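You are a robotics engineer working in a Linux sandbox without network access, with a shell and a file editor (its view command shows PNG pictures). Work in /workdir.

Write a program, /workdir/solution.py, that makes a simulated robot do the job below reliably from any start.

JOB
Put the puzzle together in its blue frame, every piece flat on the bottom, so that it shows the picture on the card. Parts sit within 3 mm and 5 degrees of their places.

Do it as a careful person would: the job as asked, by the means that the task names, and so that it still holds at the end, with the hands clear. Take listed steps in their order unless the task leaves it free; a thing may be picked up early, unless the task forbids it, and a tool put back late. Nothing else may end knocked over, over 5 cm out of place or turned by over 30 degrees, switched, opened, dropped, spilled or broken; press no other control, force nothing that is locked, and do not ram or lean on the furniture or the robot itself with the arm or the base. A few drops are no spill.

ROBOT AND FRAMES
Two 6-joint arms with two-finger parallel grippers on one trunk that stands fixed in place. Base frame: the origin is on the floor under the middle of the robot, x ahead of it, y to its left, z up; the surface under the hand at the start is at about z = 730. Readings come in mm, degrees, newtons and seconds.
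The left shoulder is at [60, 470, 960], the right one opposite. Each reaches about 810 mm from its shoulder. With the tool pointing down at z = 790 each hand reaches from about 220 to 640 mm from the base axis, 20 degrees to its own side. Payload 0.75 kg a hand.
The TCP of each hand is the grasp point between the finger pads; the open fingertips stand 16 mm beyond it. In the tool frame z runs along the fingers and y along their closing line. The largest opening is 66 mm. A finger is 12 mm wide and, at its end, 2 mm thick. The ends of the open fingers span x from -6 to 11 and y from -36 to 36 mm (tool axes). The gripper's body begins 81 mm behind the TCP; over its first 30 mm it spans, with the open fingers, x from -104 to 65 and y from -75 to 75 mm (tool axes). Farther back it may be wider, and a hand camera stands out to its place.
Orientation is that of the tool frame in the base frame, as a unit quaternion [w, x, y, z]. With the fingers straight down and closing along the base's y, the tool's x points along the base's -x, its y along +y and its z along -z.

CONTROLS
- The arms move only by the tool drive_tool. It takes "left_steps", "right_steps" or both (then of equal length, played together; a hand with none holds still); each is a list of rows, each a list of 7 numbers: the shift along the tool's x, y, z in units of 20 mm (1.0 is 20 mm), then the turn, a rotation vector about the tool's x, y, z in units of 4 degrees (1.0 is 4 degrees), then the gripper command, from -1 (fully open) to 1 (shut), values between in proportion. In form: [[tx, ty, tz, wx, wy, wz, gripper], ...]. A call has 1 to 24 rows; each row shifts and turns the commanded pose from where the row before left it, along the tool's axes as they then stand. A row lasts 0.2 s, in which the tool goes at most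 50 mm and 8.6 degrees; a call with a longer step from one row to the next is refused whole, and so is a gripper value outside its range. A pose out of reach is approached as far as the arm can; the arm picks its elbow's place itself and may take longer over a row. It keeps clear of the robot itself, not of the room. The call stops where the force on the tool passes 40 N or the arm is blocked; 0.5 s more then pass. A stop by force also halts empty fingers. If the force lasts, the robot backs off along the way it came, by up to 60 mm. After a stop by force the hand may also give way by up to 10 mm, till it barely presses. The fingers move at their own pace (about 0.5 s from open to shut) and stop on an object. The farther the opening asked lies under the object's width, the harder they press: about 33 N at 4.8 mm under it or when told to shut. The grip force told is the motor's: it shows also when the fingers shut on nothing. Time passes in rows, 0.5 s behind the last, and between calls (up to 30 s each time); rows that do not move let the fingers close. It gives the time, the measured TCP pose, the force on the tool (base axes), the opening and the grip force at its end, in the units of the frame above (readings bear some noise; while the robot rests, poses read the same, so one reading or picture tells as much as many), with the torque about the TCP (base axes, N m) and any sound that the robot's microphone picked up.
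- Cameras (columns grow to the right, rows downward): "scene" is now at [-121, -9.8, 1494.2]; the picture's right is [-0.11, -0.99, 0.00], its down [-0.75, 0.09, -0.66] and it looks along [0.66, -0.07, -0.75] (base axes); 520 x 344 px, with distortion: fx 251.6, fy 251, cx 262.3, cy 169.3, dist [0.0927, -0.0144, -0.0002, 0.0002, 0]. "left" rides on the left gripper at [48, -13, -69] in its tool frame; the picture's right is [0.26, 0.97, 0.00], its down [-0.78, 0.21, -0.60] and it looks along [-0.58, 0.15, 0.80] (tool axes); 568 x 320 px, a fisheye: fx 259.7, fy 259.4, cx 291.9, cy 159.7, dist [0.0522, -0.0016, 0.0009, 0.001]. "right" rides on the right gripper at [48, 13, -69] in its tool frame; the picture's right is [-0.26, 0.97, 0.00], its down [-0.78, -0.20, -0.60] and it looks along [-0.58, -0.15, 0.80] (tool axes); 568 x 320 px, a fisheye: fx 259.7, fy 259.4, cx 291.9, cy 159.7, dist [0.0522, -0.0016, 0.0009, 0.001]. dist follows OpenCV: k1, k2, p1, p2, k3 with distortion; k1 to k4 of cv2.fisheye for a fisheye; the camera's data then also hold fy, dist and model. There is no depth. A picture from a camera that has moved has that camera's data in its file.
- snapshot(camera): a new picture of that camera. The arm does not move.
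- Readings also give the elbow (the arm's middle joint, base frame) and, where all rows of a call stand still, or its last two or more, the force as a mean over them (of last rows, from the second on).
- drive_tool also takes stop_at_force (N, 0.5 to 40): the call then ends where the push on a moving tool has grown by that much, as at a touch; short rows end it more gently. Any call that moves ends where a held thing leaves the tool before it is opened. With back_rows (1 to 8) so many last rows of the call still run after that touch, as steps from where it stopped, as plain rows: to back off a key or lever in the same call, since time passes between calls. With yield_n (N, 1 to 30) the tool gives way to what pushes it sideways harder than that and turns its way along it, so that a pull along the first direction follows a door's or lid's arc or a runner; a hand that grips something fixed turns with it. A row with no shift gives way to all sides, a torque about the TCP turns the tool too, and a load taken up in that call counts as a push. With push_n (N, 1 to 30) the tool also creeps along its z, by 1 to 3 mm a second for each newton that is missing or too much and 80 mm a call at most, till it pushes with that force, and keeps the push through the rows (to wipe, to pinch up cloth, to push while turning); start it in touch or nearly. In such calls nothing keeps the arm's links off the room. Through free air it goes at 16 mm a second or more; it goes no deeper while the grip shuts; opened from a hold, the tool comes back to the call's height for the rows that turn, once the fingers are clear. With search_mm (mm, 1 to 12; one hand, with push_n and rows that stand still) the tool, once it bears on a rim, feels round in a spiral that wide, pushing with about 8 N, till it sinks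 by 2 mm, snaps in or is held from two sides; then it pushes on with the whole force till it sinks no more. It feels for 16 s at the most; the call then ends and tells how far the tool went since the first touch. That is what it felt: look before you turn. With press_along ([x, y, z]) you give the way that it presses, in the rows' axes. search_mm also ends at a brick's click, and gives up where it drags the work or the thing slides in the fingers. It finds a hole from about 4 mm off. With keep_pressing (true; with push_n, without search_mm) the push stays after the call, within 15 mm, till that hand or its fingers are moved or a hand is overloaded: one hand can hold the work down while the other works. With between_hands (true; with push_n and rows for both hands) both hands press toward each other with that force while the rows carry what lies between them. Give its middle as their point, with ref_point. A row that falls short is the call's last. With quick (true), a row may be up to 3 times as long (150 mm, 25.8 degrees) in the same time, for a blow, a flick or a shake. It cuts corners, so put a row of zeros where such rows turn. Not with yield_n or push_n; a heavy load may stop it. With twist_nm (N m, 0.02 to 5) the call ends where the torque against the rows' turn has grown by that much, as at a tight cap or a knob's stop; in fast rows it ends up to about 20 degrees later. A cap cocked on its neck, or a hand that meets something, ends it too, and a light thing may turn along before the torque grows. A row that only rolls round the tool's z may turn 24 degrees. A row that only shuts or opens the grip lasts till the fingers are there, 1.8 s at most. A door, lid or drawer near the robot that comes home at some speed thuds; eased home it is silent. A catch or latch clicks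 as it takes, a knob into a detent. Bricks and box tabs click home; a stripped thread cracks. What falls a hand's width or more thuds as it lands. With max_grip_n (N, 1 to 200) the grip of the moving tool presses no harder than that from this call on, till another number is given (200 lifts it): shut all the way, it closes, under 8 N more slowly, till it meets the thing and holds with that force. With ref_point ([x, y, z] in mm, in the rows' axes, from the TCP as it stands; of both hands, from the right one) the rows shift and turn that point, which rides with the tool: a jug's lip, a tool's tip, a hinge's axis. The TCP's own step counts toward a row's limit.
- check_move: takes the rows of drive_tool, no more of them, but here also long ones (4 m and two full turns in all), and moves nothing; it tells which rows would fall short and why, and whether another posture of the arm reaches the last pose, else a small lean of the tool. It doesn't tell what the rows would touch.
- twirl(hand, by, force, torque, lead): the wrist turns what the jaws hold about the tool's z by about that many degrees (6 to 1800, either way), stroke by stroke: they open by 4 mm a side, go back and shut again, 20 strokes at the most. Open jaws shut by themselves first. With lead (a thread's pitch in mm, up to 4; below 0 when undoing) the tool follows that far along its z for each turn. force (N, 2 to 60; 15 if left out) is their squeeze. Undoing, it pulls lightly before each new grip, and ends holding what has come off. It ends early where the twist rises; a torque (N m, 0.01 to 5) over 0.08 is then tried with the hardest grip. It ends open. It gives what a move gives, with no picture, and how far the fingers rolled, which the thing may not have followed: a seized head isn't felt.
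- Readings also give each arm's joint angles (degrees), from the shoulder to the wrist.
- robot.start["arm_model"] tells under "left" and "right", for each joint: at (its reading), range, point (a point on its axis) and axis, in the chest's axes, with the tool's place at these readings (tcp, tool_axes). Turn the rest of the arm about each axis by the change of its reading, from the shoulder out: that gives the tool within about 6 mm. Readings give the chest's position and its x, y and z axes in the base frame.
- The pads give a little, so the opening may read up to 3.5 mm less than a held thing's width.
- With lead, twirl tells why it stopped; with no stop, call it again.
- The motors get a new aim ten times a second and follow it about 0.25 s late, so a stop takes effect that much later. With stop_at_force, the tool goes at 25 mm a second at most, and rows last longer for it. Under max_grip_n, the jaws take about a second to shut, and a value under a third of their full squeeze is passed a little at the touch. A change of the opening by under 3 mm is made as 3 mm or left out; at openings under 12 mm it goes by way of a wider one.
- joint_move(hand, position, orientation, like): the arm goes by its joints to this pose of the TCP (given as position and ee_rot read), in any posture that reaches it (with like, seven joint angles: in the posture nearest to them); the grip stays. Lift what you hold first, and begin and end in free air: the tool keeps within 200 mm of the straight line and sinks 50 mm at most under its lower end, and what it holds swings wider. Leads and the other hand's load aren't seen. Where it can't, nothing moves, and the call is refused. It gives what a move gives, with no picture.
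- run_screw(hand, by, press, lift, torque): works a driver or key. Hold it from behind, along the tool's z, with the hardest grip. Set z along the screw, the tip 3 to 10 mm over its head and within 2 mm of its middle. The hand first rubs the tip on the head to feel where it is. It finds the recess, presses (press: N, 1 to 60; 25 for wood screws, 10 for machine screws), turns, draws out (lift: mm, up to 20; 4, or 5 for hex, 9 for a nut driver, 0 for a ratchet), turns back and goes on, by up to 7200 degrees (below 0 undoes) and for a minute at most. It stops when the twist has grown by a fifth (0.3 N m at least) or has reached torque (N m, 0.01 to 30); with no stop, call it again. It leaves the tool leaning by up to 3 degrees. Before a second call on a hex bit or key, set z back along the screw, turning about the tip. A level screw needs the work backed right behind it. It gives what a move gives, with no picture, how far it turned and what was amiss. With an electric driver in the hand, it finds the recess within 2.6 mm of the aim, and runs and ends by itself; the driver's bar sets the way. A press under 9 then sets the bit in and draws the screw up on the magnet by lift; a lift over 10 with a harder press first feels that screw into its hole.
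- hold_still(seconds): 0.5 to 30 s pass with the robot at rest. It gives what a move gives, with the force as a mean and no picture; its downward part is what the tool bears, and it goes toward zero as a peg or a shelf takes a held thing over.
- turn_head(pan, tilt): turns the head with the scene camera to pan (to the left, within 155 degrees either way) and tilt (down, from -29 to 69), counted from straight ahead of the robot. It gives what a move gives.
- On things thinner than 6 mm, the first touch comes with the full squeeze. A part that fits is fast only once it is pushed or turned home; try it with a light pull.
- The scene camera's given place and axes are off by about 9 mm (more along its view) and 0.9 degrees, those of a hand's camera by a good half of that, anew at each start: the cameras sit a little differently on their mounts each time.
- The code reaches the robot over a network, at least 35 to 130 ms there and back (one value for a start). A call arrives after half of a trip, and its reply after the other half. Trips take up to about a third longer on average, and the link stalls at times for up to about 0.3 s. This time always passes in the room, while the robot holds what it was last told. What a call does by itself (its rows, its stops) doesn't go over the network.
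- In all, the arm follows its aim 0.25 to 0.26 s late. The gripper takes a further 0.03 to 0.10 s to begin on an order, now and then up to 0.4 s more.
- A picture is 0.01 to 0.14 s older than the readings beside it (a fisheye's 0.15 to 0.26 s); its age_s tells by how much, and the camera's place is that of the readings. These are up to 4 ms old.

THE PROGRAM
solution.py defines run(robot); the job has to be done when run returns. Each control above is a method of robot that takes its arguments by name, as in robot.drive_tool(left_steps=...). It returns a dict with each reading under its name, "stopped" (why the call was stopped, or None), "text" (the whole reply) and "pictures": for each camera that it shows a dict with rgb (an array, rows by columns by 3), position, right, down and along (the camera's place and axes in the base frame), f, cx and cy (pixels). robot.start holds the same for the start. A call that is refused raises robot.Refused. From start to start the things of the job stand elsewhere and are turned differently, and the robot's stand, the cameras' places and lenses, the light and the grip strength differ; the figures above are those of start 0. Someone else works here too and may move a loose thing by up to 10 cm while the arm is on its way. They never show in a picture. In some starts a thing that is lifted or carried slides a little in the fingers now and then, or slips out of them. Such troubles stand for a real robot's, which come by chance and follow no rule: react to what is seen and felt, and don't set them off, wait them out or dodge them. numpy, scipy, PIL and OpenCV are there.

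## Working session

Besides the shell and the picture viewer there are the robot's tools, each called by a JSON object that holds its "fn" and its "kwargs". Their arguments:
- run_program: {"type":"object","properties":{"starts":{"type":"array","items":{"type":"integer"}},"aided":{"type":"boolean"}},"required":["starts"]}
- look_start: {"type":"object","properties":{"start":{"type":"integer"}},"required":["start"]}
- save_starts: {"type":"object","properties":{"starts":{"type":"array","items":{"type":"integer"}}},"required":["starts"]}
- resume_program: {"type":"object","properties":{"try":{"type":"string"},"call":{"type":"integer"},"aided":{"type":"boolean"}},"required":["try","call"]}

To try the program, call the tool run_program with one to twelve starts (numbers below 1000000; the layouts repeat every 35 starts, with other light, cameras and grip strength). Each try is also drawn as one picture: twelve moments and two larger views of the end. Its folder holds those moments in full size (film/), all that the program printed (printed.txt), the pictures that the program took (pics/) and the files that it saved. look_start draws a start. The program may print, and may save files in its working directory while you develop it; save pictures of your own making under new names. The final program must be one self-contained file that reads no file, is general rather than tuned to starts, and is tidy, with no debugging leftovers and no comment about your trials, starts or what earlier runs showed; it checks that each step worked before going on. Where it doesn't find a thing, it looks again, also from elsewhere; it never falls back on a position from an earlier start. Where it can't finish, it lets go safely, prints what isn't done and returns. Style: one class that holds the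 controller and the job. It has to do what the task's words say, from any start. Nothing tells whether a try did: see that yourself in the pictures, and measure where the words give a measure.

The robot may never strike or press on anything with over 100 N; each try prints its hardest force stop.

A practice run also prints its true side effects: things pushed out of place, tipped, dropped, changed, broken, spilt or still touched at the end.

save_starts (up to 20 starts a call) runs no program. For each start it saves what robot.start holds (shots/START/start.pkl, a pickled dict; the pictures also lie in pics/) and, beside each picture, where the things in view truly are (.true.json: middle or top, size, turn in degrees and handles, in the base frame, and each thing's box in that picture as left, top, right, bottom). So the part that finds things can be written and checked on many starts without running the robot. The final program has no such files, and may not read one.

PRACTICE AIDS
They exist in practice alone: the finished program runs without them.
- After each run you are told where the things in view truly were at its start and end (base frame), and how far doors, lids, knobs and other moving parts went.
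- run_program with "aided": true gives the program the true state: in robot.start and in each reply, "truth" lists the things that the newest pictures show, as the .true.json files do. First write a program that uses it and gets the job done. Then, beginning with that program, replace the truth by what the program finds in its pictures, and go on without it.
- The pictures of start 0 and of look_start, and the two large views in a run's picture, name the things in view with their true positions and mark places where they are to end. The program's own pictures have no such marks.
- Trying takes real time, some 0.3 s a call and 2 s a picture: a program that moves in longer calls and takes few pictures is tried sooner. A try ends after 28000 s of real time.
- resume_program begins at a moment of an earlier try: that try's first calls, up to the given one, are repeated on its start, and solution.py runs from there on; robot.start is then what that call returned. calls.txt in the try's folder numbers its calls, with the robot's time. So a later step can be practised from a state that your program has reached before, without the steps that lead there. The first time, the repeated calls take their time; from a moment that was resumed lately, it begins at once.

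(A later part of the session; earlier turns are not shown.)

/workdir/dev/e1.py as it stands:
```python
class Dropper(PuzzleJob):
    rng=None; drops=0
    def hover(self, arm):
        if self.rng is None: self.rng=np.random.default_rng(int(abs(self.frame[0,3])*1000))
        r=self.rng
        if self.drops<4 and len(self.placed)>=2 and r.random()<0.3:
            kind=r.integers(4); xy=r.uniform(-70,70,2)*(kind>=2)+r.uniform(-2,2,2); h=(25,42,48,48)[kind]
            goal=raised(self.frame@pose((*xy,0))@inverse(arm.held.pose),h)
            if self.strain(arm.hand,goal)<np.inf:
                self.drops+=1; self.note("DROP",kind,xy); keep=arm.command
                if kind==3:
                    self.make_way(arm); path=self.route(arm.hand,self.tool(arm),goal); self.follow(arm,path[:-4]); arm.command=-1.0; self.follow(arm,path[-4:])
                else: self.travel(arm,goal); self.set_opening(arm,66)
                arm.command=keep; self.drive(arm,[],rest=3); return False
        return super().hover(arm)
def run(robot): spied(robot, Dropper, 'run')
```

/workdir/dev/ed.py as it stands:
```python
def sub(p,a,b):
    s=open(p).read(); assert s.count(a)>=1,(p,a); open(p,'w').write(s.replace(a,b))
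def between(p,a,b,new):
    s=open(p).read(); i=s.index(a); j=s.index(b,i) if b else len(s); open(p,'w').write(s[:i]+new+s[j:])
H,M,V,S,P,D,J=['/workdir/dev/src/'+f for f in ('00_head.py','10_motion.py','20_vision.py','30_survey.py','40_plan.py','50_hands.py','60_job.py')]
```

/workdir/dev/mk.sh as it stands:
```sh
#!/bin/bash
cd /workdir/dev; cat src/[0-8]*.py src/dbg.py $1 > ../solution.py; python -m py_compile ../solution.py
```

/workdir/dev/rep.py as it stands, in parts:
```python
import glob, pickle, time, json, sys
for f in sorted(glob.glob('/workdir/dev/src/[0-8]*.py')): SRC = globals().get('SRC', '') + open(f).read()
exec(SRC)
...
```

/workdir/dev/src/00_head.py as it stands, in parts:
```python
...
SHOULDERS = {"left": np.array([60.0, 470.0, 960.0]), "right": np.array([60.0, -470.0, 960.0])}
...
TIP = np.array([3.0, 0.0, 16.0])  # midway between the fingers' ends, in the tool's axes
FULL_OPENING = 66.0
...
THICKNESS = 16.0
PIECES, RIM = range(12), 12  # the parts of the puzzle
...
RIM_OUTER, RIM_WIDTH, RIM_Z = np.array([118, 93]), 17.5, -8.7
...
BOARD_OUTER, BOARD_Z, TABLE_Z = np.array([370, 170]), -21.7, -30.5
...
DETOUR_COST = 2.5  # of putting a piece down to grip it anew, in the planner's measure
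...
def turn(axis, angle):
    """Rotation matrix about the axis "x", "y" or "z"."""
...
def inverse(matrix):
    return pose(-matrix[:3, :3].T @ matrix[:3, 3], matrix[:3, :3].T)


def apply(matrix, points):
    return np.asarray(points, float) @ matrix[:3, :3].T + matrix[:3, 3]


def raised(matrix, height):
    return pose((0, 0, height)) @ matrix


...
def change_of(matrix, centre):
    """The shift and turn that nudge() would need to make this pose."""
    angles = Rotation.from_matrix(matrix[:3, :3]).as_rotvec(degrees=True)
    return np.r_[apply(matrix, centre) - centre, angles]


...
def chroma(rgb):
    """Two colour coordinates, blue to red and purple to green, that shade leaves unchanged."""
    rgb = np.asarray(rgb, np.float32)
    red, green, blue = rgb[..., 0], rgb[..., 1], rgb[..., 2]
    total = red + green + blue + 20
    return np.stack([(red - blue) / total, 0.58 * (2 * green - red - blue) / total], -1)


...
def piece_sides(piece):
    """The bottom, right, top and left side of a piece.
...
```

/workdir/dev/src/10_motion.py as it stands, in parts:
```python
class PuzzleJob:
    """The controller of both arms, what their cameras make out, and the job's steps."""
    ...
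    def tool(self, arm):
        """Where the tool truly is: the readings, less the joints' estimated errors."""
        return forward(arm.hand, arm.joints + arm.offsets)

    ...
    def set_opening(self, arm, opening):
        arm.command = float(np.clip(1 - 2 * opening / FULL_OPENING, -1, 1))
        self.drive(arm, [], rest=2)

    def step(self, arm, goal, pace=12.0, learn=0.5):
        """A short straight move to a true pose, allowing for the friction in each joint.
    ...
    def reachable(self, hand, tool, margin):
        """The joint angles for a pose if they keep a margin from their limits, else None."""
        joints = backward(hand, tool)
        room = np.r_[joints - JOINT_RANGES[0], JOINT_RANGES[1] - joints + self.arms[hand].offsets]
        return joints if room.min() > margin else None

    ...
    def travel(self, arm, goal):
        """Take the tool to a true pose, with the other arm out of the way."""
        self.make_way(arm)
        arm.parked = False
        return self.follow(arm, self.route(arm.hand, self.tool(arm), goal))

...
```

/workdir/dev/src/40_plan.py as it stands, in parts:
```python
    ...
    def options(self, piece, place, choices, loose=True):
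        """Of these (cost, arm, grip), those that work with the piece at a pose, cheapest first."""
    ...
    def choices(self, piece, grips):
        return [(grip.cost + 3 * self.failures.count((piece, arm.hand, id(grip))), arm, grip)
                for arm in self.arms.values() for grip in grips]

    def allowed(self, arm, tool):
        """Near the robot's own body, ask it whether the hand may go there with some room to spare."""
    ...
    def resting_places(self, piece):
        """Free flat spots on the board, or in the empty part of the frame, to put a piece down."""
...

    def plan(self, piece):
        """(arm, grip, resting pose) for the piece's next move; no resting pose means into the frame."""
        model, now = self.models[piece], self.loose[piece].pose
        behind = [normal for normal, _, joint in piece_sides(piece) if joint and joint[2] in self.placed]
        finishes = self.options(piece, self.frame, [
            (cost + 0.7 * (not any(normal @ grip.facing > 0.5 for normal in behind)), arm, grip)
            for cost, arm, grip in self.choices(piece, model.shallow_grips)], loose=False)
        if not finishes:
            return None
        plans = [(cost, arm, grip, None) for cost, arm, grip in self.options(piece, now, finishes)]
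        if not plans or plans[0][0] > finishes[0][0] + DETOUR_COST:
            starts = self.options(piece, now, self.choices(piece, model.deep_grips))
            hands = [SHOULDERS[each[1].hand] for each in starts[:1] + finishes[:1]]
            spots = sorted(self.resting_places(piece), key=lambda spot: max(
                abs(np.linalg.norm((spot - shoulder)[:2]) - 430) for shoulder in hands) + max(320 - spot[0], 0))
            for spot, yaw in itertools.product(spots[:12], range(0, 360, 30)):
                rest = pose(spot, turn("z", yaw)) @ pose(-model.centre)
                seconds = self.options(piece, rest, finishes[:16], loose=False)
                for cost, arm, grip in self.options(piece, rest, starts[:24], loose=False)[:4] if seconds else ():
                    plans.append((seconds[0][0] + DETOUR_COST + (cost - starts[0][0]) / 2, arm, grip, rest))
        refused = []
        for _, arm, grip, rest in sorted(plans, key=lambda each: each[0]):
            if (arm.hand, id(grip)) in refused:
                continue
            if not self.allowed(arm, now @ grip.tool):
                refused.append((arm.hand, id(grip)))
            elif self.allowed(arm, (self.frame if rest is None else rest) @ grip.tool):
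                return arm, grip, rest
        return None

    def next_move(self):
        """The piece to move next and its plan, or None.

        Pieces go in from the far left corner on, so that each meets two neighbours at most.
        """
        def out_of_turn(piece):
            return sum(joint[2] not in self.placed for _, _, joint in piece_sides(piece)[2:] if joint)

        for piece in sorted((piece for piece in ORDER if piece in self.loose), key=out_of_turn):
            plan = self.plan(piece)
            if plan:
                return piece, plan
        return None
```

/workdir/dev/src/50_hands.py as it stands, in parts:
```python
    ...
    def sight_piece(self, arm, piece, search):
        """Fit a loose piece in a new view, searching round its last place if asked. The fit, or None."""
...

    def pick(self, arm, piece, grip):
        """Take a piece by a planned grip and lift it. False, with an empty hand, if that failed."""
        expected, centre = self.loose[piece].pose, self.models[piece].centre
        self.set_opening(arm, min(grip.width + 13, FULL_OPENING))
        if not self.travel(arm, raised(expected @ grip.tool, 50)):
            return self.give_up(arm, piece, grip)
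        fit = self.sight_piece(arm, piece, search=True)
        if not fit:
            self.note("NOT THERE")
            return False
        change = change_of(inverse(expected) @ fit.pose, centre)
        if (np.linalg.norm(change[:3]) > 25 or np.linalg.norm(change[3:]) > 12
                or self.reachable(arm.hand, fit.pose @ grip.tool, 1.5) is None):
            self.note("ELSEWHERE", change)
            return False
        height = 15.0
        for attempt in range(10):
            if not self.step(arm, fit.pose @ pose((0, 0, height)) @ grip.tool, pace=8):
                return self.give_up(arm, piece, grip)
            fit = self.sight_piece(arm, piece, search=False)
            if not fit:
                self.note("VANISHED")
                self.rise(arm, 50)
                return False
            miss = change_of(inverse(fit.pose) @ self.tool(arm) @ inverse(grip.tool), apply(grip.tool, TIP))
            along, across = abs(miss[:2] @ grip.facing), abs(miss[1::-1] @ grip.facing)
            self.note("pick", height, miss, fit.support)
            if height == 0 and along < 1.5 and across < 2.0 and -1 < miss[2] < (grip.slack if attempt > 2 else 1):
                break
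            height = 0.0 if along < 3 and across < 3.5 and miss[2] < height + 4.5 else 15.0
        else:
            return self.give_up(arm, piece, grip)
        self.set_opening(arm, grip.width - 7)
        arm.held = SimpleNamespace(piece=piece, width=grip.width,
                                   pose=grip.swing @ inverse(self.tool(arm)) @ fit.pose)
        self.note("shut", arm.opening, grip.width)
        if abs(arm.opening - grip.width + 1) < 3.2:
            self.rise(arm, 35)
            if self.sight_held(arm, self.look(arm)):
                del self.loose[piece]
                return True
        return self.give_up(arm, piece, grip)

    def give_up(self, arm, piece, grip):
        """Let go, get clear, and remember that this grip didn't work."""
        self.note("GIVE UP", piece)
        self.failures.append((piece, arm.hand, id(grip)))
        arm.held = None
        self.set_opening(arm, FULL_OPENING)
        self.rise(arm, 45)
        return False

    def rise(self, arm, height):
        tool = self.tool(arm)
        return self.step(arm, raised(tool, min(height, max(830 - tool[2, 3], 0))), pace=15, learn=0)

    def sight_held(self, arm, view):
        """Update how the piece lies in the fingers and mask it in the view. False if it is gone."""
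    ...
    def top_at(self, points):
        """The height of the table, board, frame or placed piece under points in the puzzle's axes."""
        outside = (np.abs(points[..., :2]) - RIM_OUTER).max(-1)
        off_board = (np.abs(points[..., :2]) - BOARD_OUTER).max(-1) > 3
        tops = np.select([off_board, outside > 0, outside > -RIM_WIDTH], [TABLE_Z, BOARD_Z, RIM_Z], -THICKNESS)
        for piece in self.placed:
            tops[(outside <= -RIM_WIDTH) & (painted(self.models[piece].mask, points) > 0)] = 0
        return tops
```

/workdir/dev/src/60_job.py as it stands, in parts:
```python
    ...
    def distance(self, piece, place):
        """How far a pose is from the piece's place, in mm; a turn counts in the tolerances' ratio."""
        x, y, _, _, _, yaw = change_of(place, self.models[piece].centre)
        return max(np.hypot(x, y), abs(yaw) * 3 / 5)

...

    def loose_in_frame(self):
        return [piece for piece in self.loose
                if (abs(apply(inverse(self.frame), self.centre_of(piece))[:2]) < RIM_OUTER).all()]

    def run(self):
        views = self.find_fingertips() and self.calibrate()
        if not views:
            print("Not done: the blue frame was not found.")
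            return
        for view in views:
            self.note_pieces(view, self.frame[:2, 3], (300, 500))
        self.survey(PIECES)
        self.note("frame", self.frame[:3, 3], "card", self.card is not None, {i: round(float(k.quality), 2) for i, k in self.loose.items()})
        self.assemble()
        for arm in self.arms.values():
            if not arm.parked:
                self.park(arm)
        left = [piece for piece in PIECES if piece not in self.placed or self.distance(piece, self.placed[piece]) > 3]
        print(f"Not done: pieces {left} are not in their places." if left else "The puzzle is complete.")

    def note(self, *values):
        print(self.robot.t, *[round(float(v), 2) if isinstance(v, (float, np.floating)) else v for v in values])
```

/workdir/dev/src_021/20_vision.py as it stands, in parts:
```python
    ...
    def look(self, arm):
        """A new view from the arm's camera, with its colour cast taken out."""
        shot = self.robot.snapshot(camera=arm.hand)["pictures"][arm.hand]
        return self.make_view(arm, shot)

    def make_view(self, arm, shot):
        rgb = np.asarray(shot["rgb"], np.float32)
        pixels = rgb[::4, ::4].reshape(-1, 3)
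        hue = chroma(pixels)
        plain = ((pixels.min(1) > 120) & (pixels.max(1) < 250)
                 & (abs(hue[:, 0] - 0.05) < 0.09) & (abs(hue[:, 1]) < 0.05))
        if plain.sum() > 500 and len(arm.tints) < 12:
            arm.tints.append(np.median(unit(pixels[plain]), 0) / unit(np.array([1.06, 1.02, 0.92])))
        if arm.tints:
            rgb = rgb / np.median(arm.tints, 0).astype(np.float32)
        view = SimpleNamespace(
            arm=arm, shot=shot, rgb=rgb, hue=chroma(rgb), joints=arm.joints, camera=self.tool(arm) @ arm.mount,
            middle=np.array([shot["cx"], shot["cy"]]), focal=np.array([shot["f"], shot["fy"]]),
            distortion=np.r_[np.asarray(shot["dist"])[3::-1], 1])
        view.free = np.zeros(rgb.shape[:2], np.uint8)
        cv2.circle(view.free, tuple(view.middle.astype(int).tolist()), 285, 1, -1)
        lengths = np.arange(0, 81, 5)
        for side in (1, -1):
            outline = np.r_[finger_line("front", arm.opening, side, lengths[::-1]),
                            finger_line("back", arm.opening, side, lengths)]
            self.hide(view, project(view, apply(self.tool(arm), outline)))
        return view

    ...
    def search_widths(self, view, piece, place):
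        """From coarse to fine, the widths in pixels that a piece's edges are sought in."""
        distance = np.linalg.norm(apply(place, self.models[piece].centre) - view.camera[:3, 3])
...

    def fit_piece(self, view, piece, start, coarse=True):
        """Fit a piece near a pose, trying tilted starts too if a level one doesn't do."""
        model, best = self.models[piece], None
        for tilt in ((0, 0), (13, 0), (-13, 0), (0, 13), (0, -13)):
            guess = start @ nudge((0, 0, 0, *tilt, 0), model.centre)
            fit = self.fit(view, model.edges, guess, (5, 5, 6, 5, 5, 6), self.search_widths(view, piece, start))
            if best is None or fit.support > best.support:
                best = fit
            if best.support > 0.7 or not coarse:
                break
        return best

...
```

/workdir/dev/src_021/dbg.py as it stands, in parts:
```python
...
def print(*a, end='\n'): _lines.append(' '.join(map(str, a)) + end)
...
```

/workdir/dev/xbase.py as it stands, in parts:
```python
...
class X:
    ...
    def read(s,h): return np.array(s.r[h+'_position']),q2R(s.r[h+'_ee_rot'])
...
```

```bash
cd /workdir/dev; cat > /tmp/e.py <<'E'
from ed import *
sub(P,'''        Pieces go in from the far left corner on, so that each meets two neighbours at most.
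        """
        def out_of_turn(piece):
            return sum(joint[2] not in self.placed for _, _, joint in piece_sides(piece)[2:] if joint)

        for piece in sorted((piece for piece in ORDER if piece in self.loose), key=out_of_turn):''','''        Pieces go in from the far left corner on, so that each meets two neighbours at most. One that
        keeps failing has to wait, for others may be lying in its way.
        """
        def delay(piece):
            awaited = sum(joint[2] not in self.placed for _, _, joint in piece_sides(piece)[2:] if joint)
            return awaited + sum(failure[0] == piece for failure in self.failures) // 4

        for piece in sorted((piece for piece in ORDER if piece in self.loose), key=delay):''')
E
python < /tmp/e.py
cat > fin.py <<'E'
import glob,re,ast
src=''.join(open(f).read() for f in sorted(glob.glob('/workdir/dev/src/[0-8]*.py')))
src=src[:src.index('\n    def note(self')]
src=''.join(l for l in src.splitlines(True) if not l.lstrip().startswith('self.note('))
src+='\n\ndef run(robot):\n    PuzzleJob(robot).run()\n'
tree=ast.parse(src); open('/workdir/dev/final.py','w').write(src)
for i,l in enumerate(src.split('\n'),1):
    if len(l)>110: print(i,len(l),l.strip()[:60])
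names=set(re.findall(r'\b[A-Z][A-Z_]{2,}\b',src))|{n.name for n in ast.walk(tree) if isinstance(n,ast.FunctionDef)}
print('unused',[n for n in names if len(re.findall(r'\b'+n+r'\b',src))<2]); print(len(src.split('\n')),'lines',sum(len(l)>100 for l in src.split('\n')),'over 100')
E
python fin.py; python -m pyflakes final.py 2>&1 | head; python -m pycodestyle --max-line-length=110 final.py 2>&1 | head -3; awk '$1>=340 && $1<=420' ../runs/022_start10/notes.txt | grep -A14 "piece 0" | grep "pick\|==" | cut -c1-90;  grep -A22 "piece 7" ../runs/022_start15/notes.txt | grep "pick\|==" | cut -c1-90; grep -A22 -m1 "piece 10" ../runs/022_start56/notes.txt | grep "pick\|==" | cut -c1-90
```

```text
624 111 arm=arm, shot=shot, rgb=rgb, hue=chroma(rgb), joints=arm.joi
884 112 fit = self.fit(view, model.edges, guess, (5, 5, 6, 5, 5, 6),
1201 112 abs(np.linalg.norm((spot - shoulder)[:2]) - 430) for shoulde
1205 114 for cost, arm, grip in self.options(piece, rest, starts[:24]
1273 114 if height == 0 and along < 1.5 and across < 2.0 and -1 < mis
1497 111 tops = np.select([off_board, outside > 0, outside > -RIM_WID
1703 118 left = [piece for piece in PIECES if piece not in self.place
unused ['__init__', 'BORDER_CONSTANT', 'INTER_LINEAR']
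1709 lines 95 over 100
python3.13: No module named pyflakes
python3.13: No module named pycodestyle
358.2 == piece 0 right [-1. -0.] 0.0 False [284.72  34.01 753.79]
364.9 pick 15.0 [ 1.93 -2.32 13.35 -0.42  0.14  0.18] 0.99
366.1 pick 0.0 [ 0.79 -2.12 -3.69 -0.54  0.19 -0.19] 0.98
367.1 pick 0.0 [ 0.68 -0.65 -3.31 -0.24  0.2  -0.05] 0.99
368.1 pick 0.0 [ 1.87  1.7   2.1   0.82 -0.45  0.04] 0.99
369.1 pick 0.0 [ 0.43  1.19  4.01  0.36 -0.07  0.04] 1.0
370.2 pick 0.0 [ 1.29  2.86  2.67  0.9  -0.29  0.08] 0.99
371.2 pick 0.0 [-0.16 -0.93 -1.34 -0.45 -0.08 -0.03] 0.99
372.2 pick 0.0 [-1.02 -0.48 -1.27 -0.33  0.14 -0.11] 0.99
373.3 pick 0.0 [-0.65 -0.69 -1.28 -0.41  0.12 -0.05] 0.99
374.3 pick 0.0 [ 0.55  0.34  0.02  0.29 -0.06 -0.05] 0.99
389.0 == piece 7 right [-1. -0.] 10.0 False [ 547.81 -486.16  752.69]
402.9 pick 15.0 [-0.31 -1.44 13.76 -0.28  0.   -0.43] 0.94
404.2 pick 0.0 [-1.51 -1.04 -0.99 -0.14  0.17 -0.  ] 0.95
405.4 pick 0.0 [-0.39 -1.37 -1.19 -0.16 -0.09  0.22] 0.95
406.5 pick 0.0 [ 0.72 -1.6  -1.27 -0.36 -0.17  0.16] 0.95
407.6 pick 0.0 [-0.39  0.35 -1.05  0.08  0.13 -0.03] 0.95
408.8 pick 0.0 [ 0.2   0.68 -1.11  0.16 -0.07  0.  ] 0.95
409.9 pick 0.0 [ 0.26  0.71 -1.11  0.17 -0.04 -0.1 ] 0.95
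411.1 pick 0.0 [ 0.8  -1.71 -1.19 -0.44 -0.25 -0.11] 0.96
412.3 pick 0.0 [-0.35  0.32  0.03  0.11  0.19  0.03] 0.96
117.1 == piece 10 left [-1. -0.] 33.0 True [630.3   94.84 751.53]
128.1 pick 15.0 [ 2.81 -0.54 14.    0.15 -0.07  0.38] 0.95
129.5 pick 0.0 [ 0.97 -2.91  3.16 -0.06  0.02  0.01] 0.94
130.6 pick 0.0 [-0.29 -3.21  2.31 -0.44  0.44  0.28] 0.95
131.9 pick 0.0 [ 0.3  -2.37  2.42  0.09  0.61  0.74] 0.94
133.1 pick 0.0 [ 0.73 -1.96  3.13 -0.19  0.03 -0.08] 0.95
134.2 pick 0.0 [ 0.77 -2.1   3.01 -0.18  0.33  0.21] 0.94
135.4 pick 0.0 [ 0.78 -2.28  2.8  -0.14  0.15  0.48] 0.95
136.5 pick 0.0 [ 0.45 -2.13  2.9  -0.31  0.12 -0.05] 0.94
137.7 pick 0.0 [ 0.51 -2.11  2.84 -0.2   0.16  0.05] 0.95
138.8 pick 0.0 [ 0.54 -2.14  2.84 -0.23  0.24  0.08] 0.94
```

```bash
cd /workdir/dev; cat > /tmp/e.py <<'E'
from ed import *
between(D,"    def pick(self","    def give_up",'''    def pick(self, arm, piece, grip):
        """Take a piece by a planned grip and lift it. False, with an empty hand, if that failed."""
        expected = self.loose[piece].pose
        self.set_opening(arm, min(grip.width + 13, FULL_OPENING))
        if not self.travel(arm, raised(expected @ grip.tool, 50)):
            return self.give_up(arm, piece, grip)
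        found = self.sight_piece(arm, piece, search=True)
        if not found:
            self.note("NOT THERE")
            return False
        change = change_of(inverse(expected) @ found.pose, self.models[piece].centre)
        if (np.linalg.norm(change[:3]) > 25 or np.linalg.norm(change[3:]) > 12
                or self.reachable(arm.hand, found.pose @ grip.tool, 1.5) is None):
            self.note("ELSEWHERE", change)
            return False
        if not self.straddle(arm, piece, grip):
            return self.give_up(arm, piece, grip)
        self.set_opening(arm, grip.width - 7)
        arm.held = SimpleNamespace(piece=piece, width=grip.width,
                                   pose=grip.swing @ inverse(self.tool(arm)) @ self.loose[piece].pose)
        self.note("shut", arm.opening, grip.width)
        if abs(arm.opening - grip.width + 1) < 3.2:
            self.rise(arm, 35)
            if self.sight_held(arm, self.look(arm)):
                del self.loose[piece]
                return True
        return self.give_up(arm, piece, grip)

    def straddle(self, arm, piece, grip):
        """Bring the open fingers down beside a piece by sight, asking a little less the longer it
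        takes. False if they don't get there."""
        height = 15.0
        for attempt in range(10):
            goal = self.loose[piece].pose @ pose((0, 0, height)) @ grip.tool
            if not (self.step(arm, goal, pace=8) and self.sight_piece(arm, piece, search=False)):
                self.note("VANISHED")
                return False
            miss = change_of(inverse(self.loose[piece].pose) @ self.tool(arm) @ inverse(grip.tool),
                             apply(grip.tool, TIP))
            along, across, above = abs(miss[:2] @ grip.facing), abs(miss[1::-1] @ grip.facing), miss[2]
            self.note("pick", height, miss)
            extra = max(attempt - 2, 0) / 5
            if (height == 0 and along < 1.5 + extra and across < 2 + extra
                    and -1 - extra < above < (grip.slack if extra else 1)):
                return True
            height = 0.0 if along < 3 and across < 3.5 and above < height + 4.5 else 15.0
        return False

''')
sub(V,'''            arm=arm, shot=shot, rgb=rgb, hue=chroma(rgb), joints=arm.joints, camera=self.tool(arm) @ arm.mount,''','''            arm=arm, rgb=rgb, hue=chroma(rgb), joints=arm.joints, camera=self.tool(arm) @ arm.mount,''')
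sub(V,'''        model, best = self.models[piece], None
''','''        model, widths, best = self.models[piece], self.search_widths(view, piece, start), None
''')
sub(V,"(5, 5, 6, 5, 5, 6), self.search_widths(view, piece, start))","(5, 5, 6, 5, 5, 6), widths)")
between(P,"    def plan(self","    def next_move",'''    def plan(self, piece):
        """(arm, grip, resting pose) for the piece's next move; no resting pose means into the frame."""
        now = self.loose[piece].pose
        behind = [normal for normal, _, joint in piece_sides(piece) if joint and joint[2] in self.placed]
        finishes = self.options(piece, self.frame, [
            (cost + 0.7 * (not any(normal @ grip.facing > 0.5 for normal in behind)), arm, grip)
            for cost, arm, grip in self.choices(piece, self.models[piece].shallow_grips)], loose=False)
        if not finishes:
            return None
        plans = [(cost, arm, grip, None) for cost, arm, grip in self.options(piece, now, finishes)]
        if not plans or plans[0][0] > finishes[0][0] + DETOUR_COST:
            plans += self.detours(piece, finishes[:16])
        refused = []
        for _, arm, grip, rest in sorted(plans, key=lambda each: each[0]):
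            if (arm.hand, id(grip)) in refused:
                continue
            if not self.allowed(arm, now @ grip.tool):
                refused.append((arm.hand, id(grip)))
            elif self.allowed(arm, (self.frame if rest is None else rest) @ grip.tool):
                return arm, grip, rest
        return None

    def detours(self, piece, finishes):
        """(cost, arm, grip, resting pose) for moves that lay a piece ready for one of these grips."""
        def awkwardness(spot):
            reaches = [np.linalg.norm((spot - SHOULDERS[arm.hand])[:2])
                       for _, arm, _ in starts[:1] + finishes[:1]]
            return max(abs(reach - 430) for reach in reaches) + max(320 - spot[0], 0)

        model, plans = self.models[piece], []
        starts = self.options(piece, self.loose[piece].pose, self.choices(piece, model.deep_grips))[:24]
        spots = sorted(self.resting_places(piece), key=awkwardness)[:12]
        for spot, yaw in itertools.product(spots, range(0, 360, 30)):
            rest = pose(spot, turn("z", yaw)) @ pose(-model.centre)
            seconds = self.options(piece, rest, finishes, loose=False)
            firsts = self.options(piece, rest, starts, loose=False)[:4] if seconds else []
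            plans += [(seconds[0][0] + DETOUR_COST + (cost - starts[0][0]) / 2, arm, grip, rest)
                      for cost, arm, grip in firsts]
        return plans

''')
sub(D,'''        tops = np.select([off_board, outside > 0, outside > -RIM_WIDTH], [TABLE_Z, BOARD_Z, RIM_Z], -THICKNESS)''','''        tops = np.select([off_board, outside > 0, outside > -RIM_WIDTH],
                         [TABLE_Z, BOARD_Z, RIM_Z], -THICKNESS)''')
sub(J,'''        left = [piece for piece in PIECES if piece not in self.placed or self.distance(piece, self.placed[piece]) > 3]
''','''        left = [piece for piece in PIECES
                if piece not in self.placed or self.distance(piece, self.placed[piece]) > 3]
''')
sub(J,'''    def loose_in_frame(self):
''','''    def loose_in_frame(self):
        """The loose pieces that lie in the frame or on top of it."""
''')
sub(J,'''    def run(self):
''','''    def run(self):
        """Find the frame, the card and the pieces, do the puzzle, and take the hands away."""
''')
E
python < /tmp/e.py; grep -n "\.shot" src/[0-8]*.py *.py | head -3; python fin.py; timeout 500 python p1.py | cut -c1-200 | grep -c FAIL; grep -n "def " final.py | wc -l
```

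```text
unused ['INTER_LINEAR', 'BORDER_CONSTANT', '__init__']
1728 lines 91 over 100
0
144
```

```bash
cd /workdir/dev; ./mk.sh e1.py
```

```text
(no output)
```

{"fn": "run_program", "kwargs": {"starts": [20,23,24,25,26,31,32,33,91,40,62,49]}}

```text
start 20: the program ran to its end; ended at 751 s after 650 calls; force stops 0; side effects: none; picture: runs/023_start20/film.png
truly, at the start (base frame, mm): puzzle piece middle [282.0, 186.0, 747.0], turned 6.0 degrees; puzzle piece middle [266.0, 100.0, 747.0], turned 179.0 degrees; puzzle piece middle [531.0, -206.0, 747.0], turned 114.0 degrees; puzzle piece middle [526.0, 75.0, 747.0], turned 7.0 degrees; puzzle piece middle [505.0, -484.0, 747.0], turned 0.0 degrees; puzzle piece middle [262.0, -506.0, 744.0], turned 90.0 degrees; puzzle piece middle [572.0, 203.0, 743.0], turned 133.0 degrees; puzzle piece middle [388.0, -509.0, 744.0], turned -93.0 degrees; puzzle piece middle [435.0, 275.0, 743.0], turned -33.0 degrees; puzzle piece middle [389.0, 105.0, 747.0], turned -173.0 degrees; puzzle piece middle [485.0, -313.0, 747.0], turned -94.0 degrees; puzzle piece middle [348.0, -396.0, 747.0], turned -10.0 degrees; puzzle frame middle [380.0, -125.0, 745.0], turned -90.0 degrees; cream project board middle [380.0, -125.0, 737.0], turned -90.0 degrees
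truly, at the end (base frame, mm): puzzle piece middle [330.0, -54.0, 752.0], turned -90.0 degrees; puzzle piece middle [380.0, -47.0, 752.0], turned -90.0 degrees; puzzle piece middle [431.0, -54.0, 752.0], turned -90.0 degrees; puzzle piece middle [337.0, -98.0, 752.0], turned -90.0 degrees; puzzle piece middle [381.0, -98.0, 752.0], turned -89.0 degrees; puzzle piece middle [425.0, -98.0, 752.0], turned -90.0 degrees; puzzle piece middle [330.0, -149.0, 752.0], turned -90.0 degrees; puzzle piece middle [381.0, -149.0, 752.0], turned -90.0 degrees; puzzle piece middle [432.0, -149.0, 752.0], turned -90.0 degrees; puzzle piece middle [337.0, -198.0, 752.0], turned -90.0 degrees; puzzle piece middle [381.0, -191.0, 752.0], turned -90.0 degrees; puzzle piece middle [425.0, -199.0, 752.0], turned -91.0 degrees
placed 12 cpu 28 sim 751.2 calls 650

start 23: the program ran to its end; ended at 762 s after 686 calls; force stops 0; side effects: none; picture: runs/023_start23/film.png
truly, at the start (base frame, mm): puzzle piece middle [267.0, 194.0, 747.0], turned -155.0 degrees; puzzle piece middle [275.0, 70.0, 747.0], turned 104.0 degrees; puzzle piece middle [401.0, -343.0, 747.0], turned 54.0 degrees; puzzle piece middle [520.0, 256.0, 745.0], turned 84.0 degrees; puzzle piece middle [542.0, -433.0, 747.0], turned 114.0 degrees; puzzle piece middle [386.0, -520.0, 743.0], turned 37.0 degrees; puzzle piece middle [573.0, 142.0, 743.0], turned -61.0 degrees; puzzle piece middle [295.0, -454.0, 747.0], turned -20.0 degrees; puzzle piece middle [397.0, 312.0, 738.0], turned -50.0 degrees; puzzle piece middle [429.0, 142.0, 747.0], turned 44.0 degrees; puzzle piece middle [527.0, -59.0, 747.0], turned 110.0 degrees; puzzle piece middle [297.0, -348.0, 747.0], turned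 129.0 degrees; puzzle frame middle [380.0, -125.0, 745.0], turned -90.0 degrees; cream project board middle [380.0, -125.0, 737.0], turned -90.0 degrees
truly, at the end (base frame, mm): puzzle piece middle [330.0, -54.0, 752.0], turned -90.0 degrees; puzzle piece middle [380.0, -47.0, 752.0], turned -90.0 degrees; puzzle piece middle [431.0, -54.0, 752.0], turned -90.0 degrees; puzzle piece middle [337.0, -97.0, 752.0], turned -90.0 degrees; puzzle piece middle [380.0, -97.0, 752.0], turned -90.0 degrees; puzzle piece middle [424.0, -98.0, 752.0], turned -90.0 degrees; puzzle piece middle [330.0, -148.0, 752.0], turned -90.0 degrees; puzzle piece middle [380.0, -148.0, 752.0], turned -91.0 degrees; puzzle piece middle [431.0, -149.0, 752.0], turned -90.0 degrees; puzzle piece middle [336.0, -198.0, 752.0], turned -90.0 degrees; puzzle piece middle [380.0, -191.0, 752.0], turned -90.0 degrees; puzzle piece middle [424.0, -199.0, 752.0], turned -91.0 degrees
placed 12 cpu 31 sim 762.0 calls 686

start 24: the program ran to its end; ended at 741 s after 638 calls; force stops 0; side effects: none; picture: runs/023_start24/film.png
truly, at the start (base frame, mm): puzzle piece middle [282.0, 86.0, 747.0], turned 6.0 degrees; puzzle piece middle [275.0, -30.0, 747.0], turned 104.0 degrees; puzzle piece middle [390.0, -407.0, 747.0], turned -59.0 degrees; puzzle piece middle [551.0, 0.0, 747.0], turned -73.0 degrees; puzzle piece middle [517.0, -559.0, 747.0], turned -171.0 degrees; puzzle piece middle [355.0, -630.0, 738.0], turned 1.0 degrees; puzzle piece middle [501.0, 122.0, 747.0], turned 118.0 degrees; puzzle piece middle [279.0, -570.0, 747.0], turned 168.0 degrees; puzzle piece middle [327.0, 187.0, 738.0], turned -167.0 degrees; puzzle piece middle [397.0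, -64.0, 747.0], turned 90.0 degrees; puzzle piece middle [542.0, -451.0, 747.0], turned -175.0 degrees; puzzle piece middle [535.0, -358.0, 747.0], turned 79.0 degrees; puzzle frame middle [380.0, -225.0, 745.0], turned -90.0 degrees; cream project board middle [380.0, -225.0, 737.0], turned -90.0 degrees; harbour picture card middle [726.0, -257.0, 841.0], turned -66.0 degrees
truly, at the end (base frame, mm): puzzle piece middle [330.0, -154.0, 752.0], turned -90.0 degrees; puzzle piece middle [381.0, -148.0, 752.0], turned -90.0 degrees; puzzle piece middle [432.0, -155.0, 752.0], turned -90.0 degrees; puzzle piece middle [337.0, -198.0, 752.0], turned -90.0 degrees; puzzle piece middle [381.0, -198.0, 752.0], turned -90.0 degrees; puzzle piece middle [425.0, -198.0, 752.0], turned -90.0 degrees; puzzle piece middle [330.0, -249.0, 752.0], turned -90.0 degrees; puzzle piece middle [381.0, -249.0, 752.0], turned -90.0 degrees; puzzle piece middle [432.0, -249.0, 752.0], turned -90.0 degrees; puzzle piece middle [337.0, -298.0, 752.0], turned -90.0 degrees; puzzle piece middle [381.0, -292.0, 752.0], turned -90.0 degrees; puzzle piece middle [425.0, -299.0, 752.0], turned -91.0 degrees; puzzle frame middle [380.0, -225.0, 745.0], turned -90.0 degrees; cream project board middle [380.0, -225.0, 737.0], turned -90.0 degrees
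placed 12 cpu 26 sim 741.0 calls 638

start 25: the program ran to its end; ended at 664 s after 593 calls; force stops 0; side effects: none; picture: runs/023_start25/film.png
truly, at the start (base frame, mm): puzzle piece middle [282.0, 86.0, 747.0], turned 6.0 degrees; puzzle piece middle [275.0, -30.0, 747.0], turned 104.0 degrees; puzzle piece middle [533.0, -313.0, 747.0], turned -2.0 degrees; puzzle piece middle [404.0, 109.0, 747.0], turned 173.0 degrees; puzzle piece middle [501.0, -599.0, 746.0], turned 164.0 degrees; puzzle piece middle [273.0, -509.0, 747.0], turned 155.0 degrees; puzzle piece middle [393.0, 0.0, 747.0], turned 79.0 degrees; puzzle piece middle [350.0, -616.0, 744.0], turned -10.0 degrees; puzzle piece middle [481.0, 73.0, 747.0], turned -81.0 degrees; puzzle piece middle [558.0, 69.0, 745.0], turned -179.0 degrees; puzzle piece middle [534.0, -181.0, 747.0], turned 180.0 degrees; puzzle piece middle [489.0, -410.0, 747.0], turned 167.0 degrees; puzzle frame middle [380.0, -225.0, 745.0], turned -90.0 degrees; cream project board middle [380.0, -225.0, 737.0], turned -90.0 degrees; harbour picture card middle [709.0, -225.0, 841.0], turned -77.0 degrees
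truly, at the end (base frame, mm): puzzle piece middle [331.0, -154.0, 752.0], turned -90.0 degrees; puzzle piece middle [381.0, -147.0, 752.0], turned -90.0 degrees; puzzle piece middle [432.0, -154.0, 752.0], turned -90.0 degrees; puzzle piece middle [337.0, -198.0, 752.0], turned -90.0 degrees; puzzle piece middle [381.0, -198.0, 752.0], turned -90.0 degrees; puzzle piece middle [425.0, -198.0, 752.0], turned -90.0 degrees; puzzle piece middle [330.0, -249.0, 752.0], turned -90.0 degrees; puzzle piece middle [381.0, -249.0, 752.0], turned -90.0 degrees; puzzle piece middle [432.0, -249.0, 752.0], turned -90.0 degrees; puzzle piece middle [337.0, -298.0, 752.0], turned -90.0 degrees; puzzle piece middle [381.0, -291.0, 752.0], turned -90.0 degrees; puzzle piece middle [425.0, -299.0, 752.0], turned -91.0 degrees; puzzle frame middle [381.0, -224.0, 745.0], turned -90.0 degrees; cream project board middle [380.0, -225.0, 737.0], turned -90.0 degrees
placed 12 cpu 28 sim 663.5 calls 593

start 26: the program ran to its end; ended at 745 s after 706 calls; force stops 0; side effects: none; picture: runs/023_start26/film.png
truly, at the start (base frame, mm): puzzle piece middle [282.0, 36.0, 747.0], turned 6.0 degrees; puzzle piece middle [275.0, -80.0, 747.0], turned 104.0 degrees; puzzle piece middle [477.0, -495.0, 747.0], turned -70.0 degrees; puzzle piece middle [544.0, -117.0, 747.0], turned 125.0 degrees; puzzle piece middle [530.0, -637.0, 747.0], turned -110.0 degrees; puzzle piece middle [275.0, -592.0, 747.0], turned 1.0 degrees; puzzle piece middle [346.0, 175.0, 738.0], turned 16.0 degrees; puzzle piece middle [392.0, -639.0, 747.0], turned -173.0 degrees; puzzle piece middle [485.0, 83.0, 747.0], turned -5.0 degrees; puzzle piece middle [380.0, -59.0,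 747.0], turned -29.0 degrees; puzzle piece middle [562.0, -495.0, 744.0], turned 110.0 degrees; puzzle piece middle [315.0, -495.0, 747.0], turned 121.0 degrees; puzzle frame middle [380.0, -275.0, 745.0], turned -90.0 degrees; cream project board middle [380.0, -275.0, 737.0], turned -90.0 degrees; harbour picture card middle [705.0, -258.0, 841.0], turned -84.0 degrees
truly, at the end (base frame, mm): puzzle piece middle [330.0, -204.0, 752.0], turned -91.0 degrees; puzzle piece middle [380.0, -198.0, 752.0], turned -90.0 degrees; puzzle piece middle [431.0, -205.0, 752.0], turned -90.0 degrees; puzzle piece middle [336.0, -248.0, 752.0], turned -90.0 degrees; puzzle piece middle [380.0, -248.0, 752.0], turned -90.0 degrees; puzzle piece middle [424.0, -248.0, 752.0], turned -90.0 degrees; puzzle piece middle [329.0, -299.0, 752.0], turned -91.0 degrees; puzzle piece middle [380.0, -299.0, 752.0], turned -90.0 degrees; puzzle piece middle [431.0, -299.0, 752.0], turned -90.0 degrees; puzzle piece middle [336.0, -348.0, 752.0], turned -90.0 degrees; puzzle piece middle [380.0, -342.0, 752.0], turned -91.0 degrees; puzzle piece middle [424.0, -349.0, 752.0], turned -90.0 degrees; puzzle frame middle [380.0, -274.0, 745.0], turned -90.0 degrees; cream project board middle [380.0, -275.0, 737.0], turned -90.0 degrees
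placed 12 cpu 30 sim 744.9 calls 706

start 31: the program ran to its end; ended at 703 s after 606 calls; force stops 0; side effects: none; picture: runs/023_start31/film.png
truly, at the start (base frame, mm): puzzle piece middle [327.0, 111.0, 747.0], turned 106.0 degrees; puzzle piece middle [325.0, 20.0, 747.0], turned 104.0 degrees; puzzle piece middle [430.0, -417.0, 747.0], turned 3.0 degrees; puzzle piece middle [546.0, -5.0, 747.0], turned -55.0 degrees; puzzle piece middle [579.0, -465.0, 747.0], turned -55.0 degrees; puzzle piece middle [333.0, -471.0, 747.0], turned -90.0 degrees; puzzle piece middle [411.0, 111.0, 747.0], turned 84.0 degrees; puzzle piece middle [426.0, -551.0, 746.0], turned -46.0 degrees; puzzle piece middle [562.0, 184.0, 747.0], turned -73.0 degrees; puzzle piece middle [442.0, 8.0, 747.0], turned -59.0 degrees; puzzle piece middle [592.0, -309.0, 747.0], turned 155.0 degrees; puzzle piece middle [346.0, -376.0, 747.0], turned -176.0 degrees; puzzle frame middle [430.0, -175.0, 745.0], turned -90.0 degrees; cream project board middle [430.0, -175.0, 737.0], turned -90.0 degrees
truly, at the end (base frame, mm): puzzle piece middle [381.0, -104.0, 752.0], turned -91.0 degrees; puzzle piece middle [431.0, -98.0, 752.0], turned -90.0 degrees; puzzle piece middle [482.0, -104.0, 752.0], turned -90.0 degrees; puzzle piece middle [387.0, -148.0, 752.0], turned -90.0 degrees; puzzle piece middle [431.0, -148.0, 752.0], turned -90.0 degrees; puzzle piece middle [475.0, -148.0, 752.0], turned -90.0 degrees; puzzle piece middle [380.0, -199.0, 752.0], turned -90.0 degrees; puzzle piece middle [431.0, -199.0, 752.0], turned -90.0 degrees; puzzle piece middle [482.0, -199.0, 752.0], turned -90.0 degrees; puzzle piece middle [387.0, -248.0, 752.0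], turned -90.0 degrees; puzzle piece middle [431.0, -242.0, 752.0], turned -90.0 degrees; puzzle piece middle [476.0, -249.0, 752.0], turned -90.0 degrees
placed 12 cpu 28 sim 703.1 calls 606

start 32: the program ran to its end; ended at 759 s after 653 calls; force stops 0; side effects: none; picture: runs/023_start32/film.png
truly, at the start (base frame, mm): puzzle piece middle [333.0, 233.0, 747.0], turned -6.0 degrees; puzzle piece middle [325.0, 70.0, 747.0], turned 104.0 degrees; puzzle piece middle [373.0, -309.0, 747.0], turned 144.0 degrees; puzzle piece middle [536.0, 77.0, 747.0], turned -10.0 degrees; puzzle piece middle [608.0, -463.0, 745.0], turned 65.0 degrees; puzzle piece middle [332.0, -520.0, 743.0], turned -38.0 degrees; puzzle piece middle [439.0, 224.0, 747.0], turned 81.0 degrees; puzzle piece middle [419.0, -467.0, 747.0], turned -12.0 degrees; puzzle piece middle [577.0, 227.0, 747.0], turned -80.0 degrees; puzzle piece middle [624.0, 135.0, 743.0], turned -112.0 degrees; puzzle piece middle [581.0, -231.0, 747.0], turned -81.0 degrees; puzzle piece middle [556.0, -330.0, 747.0], turned 5.0 degrees; puzzle frame middle [430.0, -125.0, 745.0], turned -90.0 degrees; cream project board middle [430.0, -125.0, 737.0], turned -90.0 degrees
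truly, at the end (base frame, mm): puzzle piece middle [380.0, -54.0, 752.0], turned -90.0 degrees; puzzle piece middle [430.0, -47.0, 752.0], turned -90.0 degrees; puzzle piece middle [481.0, -54.0, 752.0], turned -90.0 degrees; puzzle piece middle [386.0, -97.0, 752.0], turned -90.0 degrees; puzzle piece middle [430.0, -97.0, 752.0], turned -90.0 degrees; puzzle piece middle [475.0, -97.0, 752.0], turned -90.0 degrees; puzzle piece middle [380.0, -148.0, 752.0], turned -90.0 degrees; puzzle piece middle [431.0, -148.0, 752.0], turned -90.0 degrees; puzzle piece middle [482.0, -148.0, 752.0], turned -90.0 degrees; puzzle piece middle [387.0, -197.0, 752.0], turned -90.0 degrees; puzzle piece middle [431.0, -191.0, 752.0], turned -90.0 degrees; puzzle piece middle [475.0, -198.0, 752.0], turned -91.0 degrees
placed 12 cpu 30 sim 759.4 calls 653

start 33: the program ran to its end; ended at 726 s after 602 calls; force stops 0; side effects: none; picture: runs/023_start33/film.png
truly, at the start (base frame, mm): puzzle piece middle [282.0, 186.0, 747.0], turned 6.0 degrees; puzzle piece middle [275.0, 70.0, 747.0], turned 104.0 degrees; puzzle piece middle [407.0, -323.0, 747.0], turned 178.0 degrees; puzzle piece middle [345.0, 280.0, 738.0], turned 129.0 degrees; puzzle piece middle [532.0, -403.0, 747.0], turned -170.0 degrees; puzzle piece middle [271.0, -502.0, 746.0], turned -136.0 degrees; puzzle piece middle [517.0, 306.0, 738.0], turned 166.0 degrees; puzzle piece middle [495.0, -558.0, 738.0], turned 81.0 degrees; puzzle piece middle [548.0, 165.0, 747.0], turned -47.0 degrees; puzzle piece middle [401.0, 91.0, 747.0], turned -84.0 degrees; puzzle piece middle [518.0, -281.0, 747.0], turned 83.0 degrees; puzzle piece middle [548.0, -198.0, 747.0], turned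 77.0 degrees; box of coloured card middle [245.0, -930.0, 769.0], turned 180.0 degrees
truly, at the end (base frame, mm): puzzle piece middle [330.0, -55.0, 752.0], turned -90.0 degrees; puzzle piece middle [380.0, -48.0, 752.0], turned -91.0 degrees; puzzle piece middle [431.0, -55.0, 752.0], turned -90.0 degrees; puzzle piece middle [337.0, -98.0, 752.0], turned -90.0 degrees; puzzle piece middle [380.0, -99.0, 752.0], turned -90.0 degrees; puzzle piece middle [424.0, -99.0, 752.0], turned -90.0 degrees; puzzle piece middle [330.0, -149.0, 752.0], turned -90.0 degrees; puzzle piece middle [380.0, -150.0, 752.0], turned -91.0 degrees; puzzle piece middle [431.0, -150.0, 752.0], turned -90.0 degrees; puzzle piece middle [336.0, -199.0, 752.0], turned -91.0 degrees; puzzle piece middle [380.0, -193.0, 752.0], turned -90.0 degrees; puzzle piece middle [424.0, -200.0, 752.0], turned -90.0 degrees
placed 12 cpu 29 sim 726.2 calls 602

start 91: the program ran to its end; ended at 735 s after 615 calls; force stops 0; side effects: none; picture: runs/023_start91/film.png
truly, at the start (base frame, mm): puzzle piece middle [332.0, 136.0, 747.0], turned 6.0 degrees; puzzle piece middle [328.0, 40.0, 747.0], turned 68.0 degrees; puzzle piece middle [441.0, -405.0, 747.0], turned -2.0 degrees; puzzle piece middle [414.0, 185.0, 747.0], turned -153.0 degrees; puzzle piece middle [579.0, -603.0, 738.0], turned 60.0 degrees; puzzle piece middle [356.0, -582.0, 738.0], turned 124.0 degrees; puzzle piece middle [603.0, 182.0, 746.0], turned -13.0 degrees; puzzle piece middle [448.0, -573.0, 743.0], turned -7.0 degrees; puzzle piece middle [630.0, 90.0, 738.0], turned 102.0 degrees; puzzle piece middle [434.0, 64.0, 747.0], turned 133.0 degrees; puzzle piece middle [540.0, -342.0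, 747.0], turned -163.0 degrees; puzzle piece middle [336.0, -354.0, 747.0], turned 83.0 degrees; puzzle frame middle [430.0, -175.0, 745.0], turned -90.0 degrees; cream project board middle [430.0, -175.0, 737.0], turned -90.0 degrees
truly, at the end (base frame, mm): puzzle piece middle [380.0, -105.0, 752.0], turned -89.0 degrees; puzzle piece middle [430.0, -98.0, 752.0], turned -90.0 degrees; puzzle piece middle [481.0, -105.0, 752.0], turned -89.0 degrees; puzzle piece middle [387.0, -148.0, 752.0], turned -90.0 degrees; puzzle piece middle [431.0, -148.0, 752.0], turned -90.0 degrees; puzzle piece middle [475.0, -148.0, 752.0], turned -90.0 degrees; puzzle piece middle [380.0, -199.0, 752.0], turned -91.0 degrees; puzzle piece middle [431.0, -199.0, 752.0], turned -89.0 degrees; puzzle piece middle [482.0, -199.0, 752.0], turned -90.0 degrees; puzzle piece middle [386.0, -249.0, 752.0], turned -90.0 degrees; puzzle piece middle [431.0, -242.0, 752.0], turned -90.0 degrees; puzzle piece middle [475.0, -249.0, 752.0], turned -91.0 degrees
placed 12 cpu 32 sim 734.7 calls 615

start 40: the program ran to its end; ended at 858 s after 755 calls; force stops 0; side effects: none; picture: runs/023_start40/film.png
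truly, at the start (base frame, mm): puzzle piece middle [382.0, 186.0, 747.0], turned 6.0 degrees; puzzle piece middle [375.0, 70.0, 747.0], turned 104.0 degrees; puzzle piece middle [476.0, -333.0, 747.0], turned 43.0 degrees; puzzle piece middle [603.0, 282.0, 738.0], turned -121.0 degrees; puzzle piece middle [634.0, -451.0, 747.0], turned -27.0 degrees; puzzle piece middle [391.0, -529.0, 738.0], turned -146.0 degrees; puzzle piece middle [449.0, 272.0, 743.0], turned 100.0 degrees; puzzle piece middle [494.0, -504.0, 745.0], turned -176.0 degrees; puzzle piece middle [566.0, 182.0, 747.0], turned 26.0 degrees; puzzle piece middle [539.0, 83.0, 747.0], turned -44.0 degrees; puzzle piece middle [630.0, -263.0, 747.0], turned -15.0 degrees; puzzle piece middle [381.0, -321.0, 747.0], turned 79.0 degrees; puzzle frame middle [480.0, -125.0, 745.0], turned -90.0 degrees; cream project board middle [480.0, -125.0, 737.0], turned -90.0 degrees
truly, at the end (base frame, mm): puzzle piece middle [431.0, -54.0, 752.0], turned -90.0 degrees; puzzle piece middle [481.0, -48.0, 752.0], turned -90.0 degrees; puzzle piece middle [532.0, -54.0, 752.0], turned -90.0 degrees; puzzle piece middle [438.0, -98.0, 752.0], turned -90.0 degrees; puzzle piece middle [481.0, -98.0, 752.0], turned -90.0 degrees; puzzle piece middle [525.0, -98.0, 752.0], turned -90.0 degrees; puzzle piece middle [431.0, -149.0, 752.0], turned -90.0 degrees; puzzle piece middle [481.0, -149.0, 752.0], turned -90.0 degrees; puzzle piece middle [532.0, -149.0, 752.0], turned -90.0 degrees; puzzle piece middle [437.0, -198.0, 752.0], turned -91.0 degrees; puzzle piece middle [481.0, -192.0, 752.0], turned -90.0 degrees; puzzle piece middle [526.0, -199.0, 752.0], turned -90.0 degrees
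placed 12 cpu 31 sim 858.1 calls 755

start 62: the program ran to its end; ended at 702 s after 554 calls; force stops 0; side effects: none; picture: runs/023_start62/film.png
truly, at the start (base frame, mm): puzzle piece middle [366.0, 200.0, 747.0], turned 170.0 degrees; puzzle piece middle [375.0, 120.0, 747.0], turned 104.0 degrees; puzzle piece middle [630.0, -127.0, 747.0], turned -119.0 degrees; puzzle piece middle [634.0, 99.0, 747.0], turned -136.0 degrees; puzzle piece middle [520.0, -360.0, 747.0], turned 35.0 degrees; puzzle piece middle [408.0, -474.0, 743.0], turned -52.0 degrees; puzzle piece middle [477.0, 216.0, 747.0], turned 147.0 degrees; puzzle piece middle [671.0, -432.0, 744.0], turned -109.0 degrees; puzzle piece middle [595.0, 300.0, 746.0], turned 128.0 degrees; puzzle piece middle [480.0, 113.0, 747.0], turned 179.0 degrees; puzzle piece middle [642.0, -219.0, 747.0], turned -3.0 degrees; puzzle piece middle [381.0, -271.0, 747.0], turned 79.0 degrees; puzzle frame middle [480.0, -75.0, 745.0], turned -90.0 degrees; cream project board middle [480.0, -75.0, 737.0], turned -90.0 degrees
truly, at the end (base frame, mm): puzzle piece middle [430.0, -4.0, 752.0], turned -90.0 degrees; puzzle piece middle [481.0, 2.0, 752.0], turned -90.0 degrees; puzzle piece middle [532.0, -5.0, 752.0], turned -90.0 degrees; puzzle piece middle [437.0, -48.0, 752.0], turned -90.0 degrees; puzzle piece middle [481.0, -48.0, 752.0], turned -90.0 degrees; puzzle piece middle [525.0, -48.0, 752.0], turned -90.0 degrees; puzzle piece middle [430.0, -99.0, 752.0], turned -90.0 degrees; puzzle piece middle [481.0, -99.0, 752.0], turned -90.0 degrees; puzzle piece middle [532.0, -99.0, 752.0], turned -90.0 degrees; puzzle piece middle [437.0, -148.0, 752.0], turned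 -90.0 degrees; puzzle piece middle [481.0, -142.0, 752.0], turned -91.0 degrees; puzzle piece middle [525.0, -149.0, 752.0], turned -91.0 degrees; box of coloured card middle [345.0, -880.0, 769.0], turned 180.0 degrees
placed 12 cpu 28 sim 701.6 calls 554

start 49: the program ran to its end; ended at 798 s after 667 calls; force stops 0; side effects: none; picture: runs/023_start49/film.png
truly, at the start (base frame, mm): puzzle piece middle [283.0, 156.0, 747.0], turned 29.0 degrees; puzzle piece middle [275.0, 70.0, 747.0], turned 104.0 degrees; puzzle piece middle [405.0, -291.0, 747.0], turned -97.0 degrees; puzzle piece middle [409.0, 172.0, 747.0], turned 75.0 degrees; puzzle piece middle [507.0, -501.0, 746.0], turned 28.0 degrees; puzzle piece middle [275.0, -442.0, 747.0], turned 1.0 degrees; puzzle piece middle [464.0, 284.0, 738.0], turned -54.0 degrees; puzzle piece middle [357.0, -468.0, 747.0], turned -16.0 degrees; puzzle piece middle [537.0, 47.0, 747.0], turned -63.0 degrees; puzzle piece middle [285.0, 262.0, 744.0], turned -79.0 degrees; puzzle piece middle [511.0, -297.0, 747.0], turned 153.0 degrees; puzzle piece middle [535.0, -163.0, 747.0], turned 53.0 degrees; puzzle frame middle [380.0, -125.0, 745.0], turned -90.0 degrees; cream project board middle [380.0, -125.0, 737.0], turned -90.0 degrees
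truly, at the end (base frame, mm): puzzle piece middle [329.0, -54.0, 752.0], turned -90.0 degrees; puzzle piece middle [380.0, -47.0, 752.0], turned -90.0 degrees; puzzle piece middle [431.0, -54.0, 752.0], turned -90.0 degrees; puzzle piece middle [336.0, -97.0, 752.0], turned -90.0 degrees; puzzle piece middle [380.0, -98.0, 752.0], turned -90.0 degrees; puzzle piece middle [424.0, -98.0, 752.0], turned -90.0 degrees; puzzle piece middle [329.0, -149.0, 752.0], turned -91.0 degrees; puzzle piece middle [380.0, -149.0, 752.0], turned -90.0 degrees; puzzle piece middle [431.0, -149.0, 752.0], turned -90.0 degrees; puzzle piece middle [336.0, -198.0, 752.0], turned -90.0 degrees; puzzle piece middle [380.0, -192.0, 752.0], turned -91.0 degrees; puzzle piece middle [424.0, -199.0, 752.0], turned -91.0 degrees
placed 12 cpu 32 sim 797.6 calls 667
```

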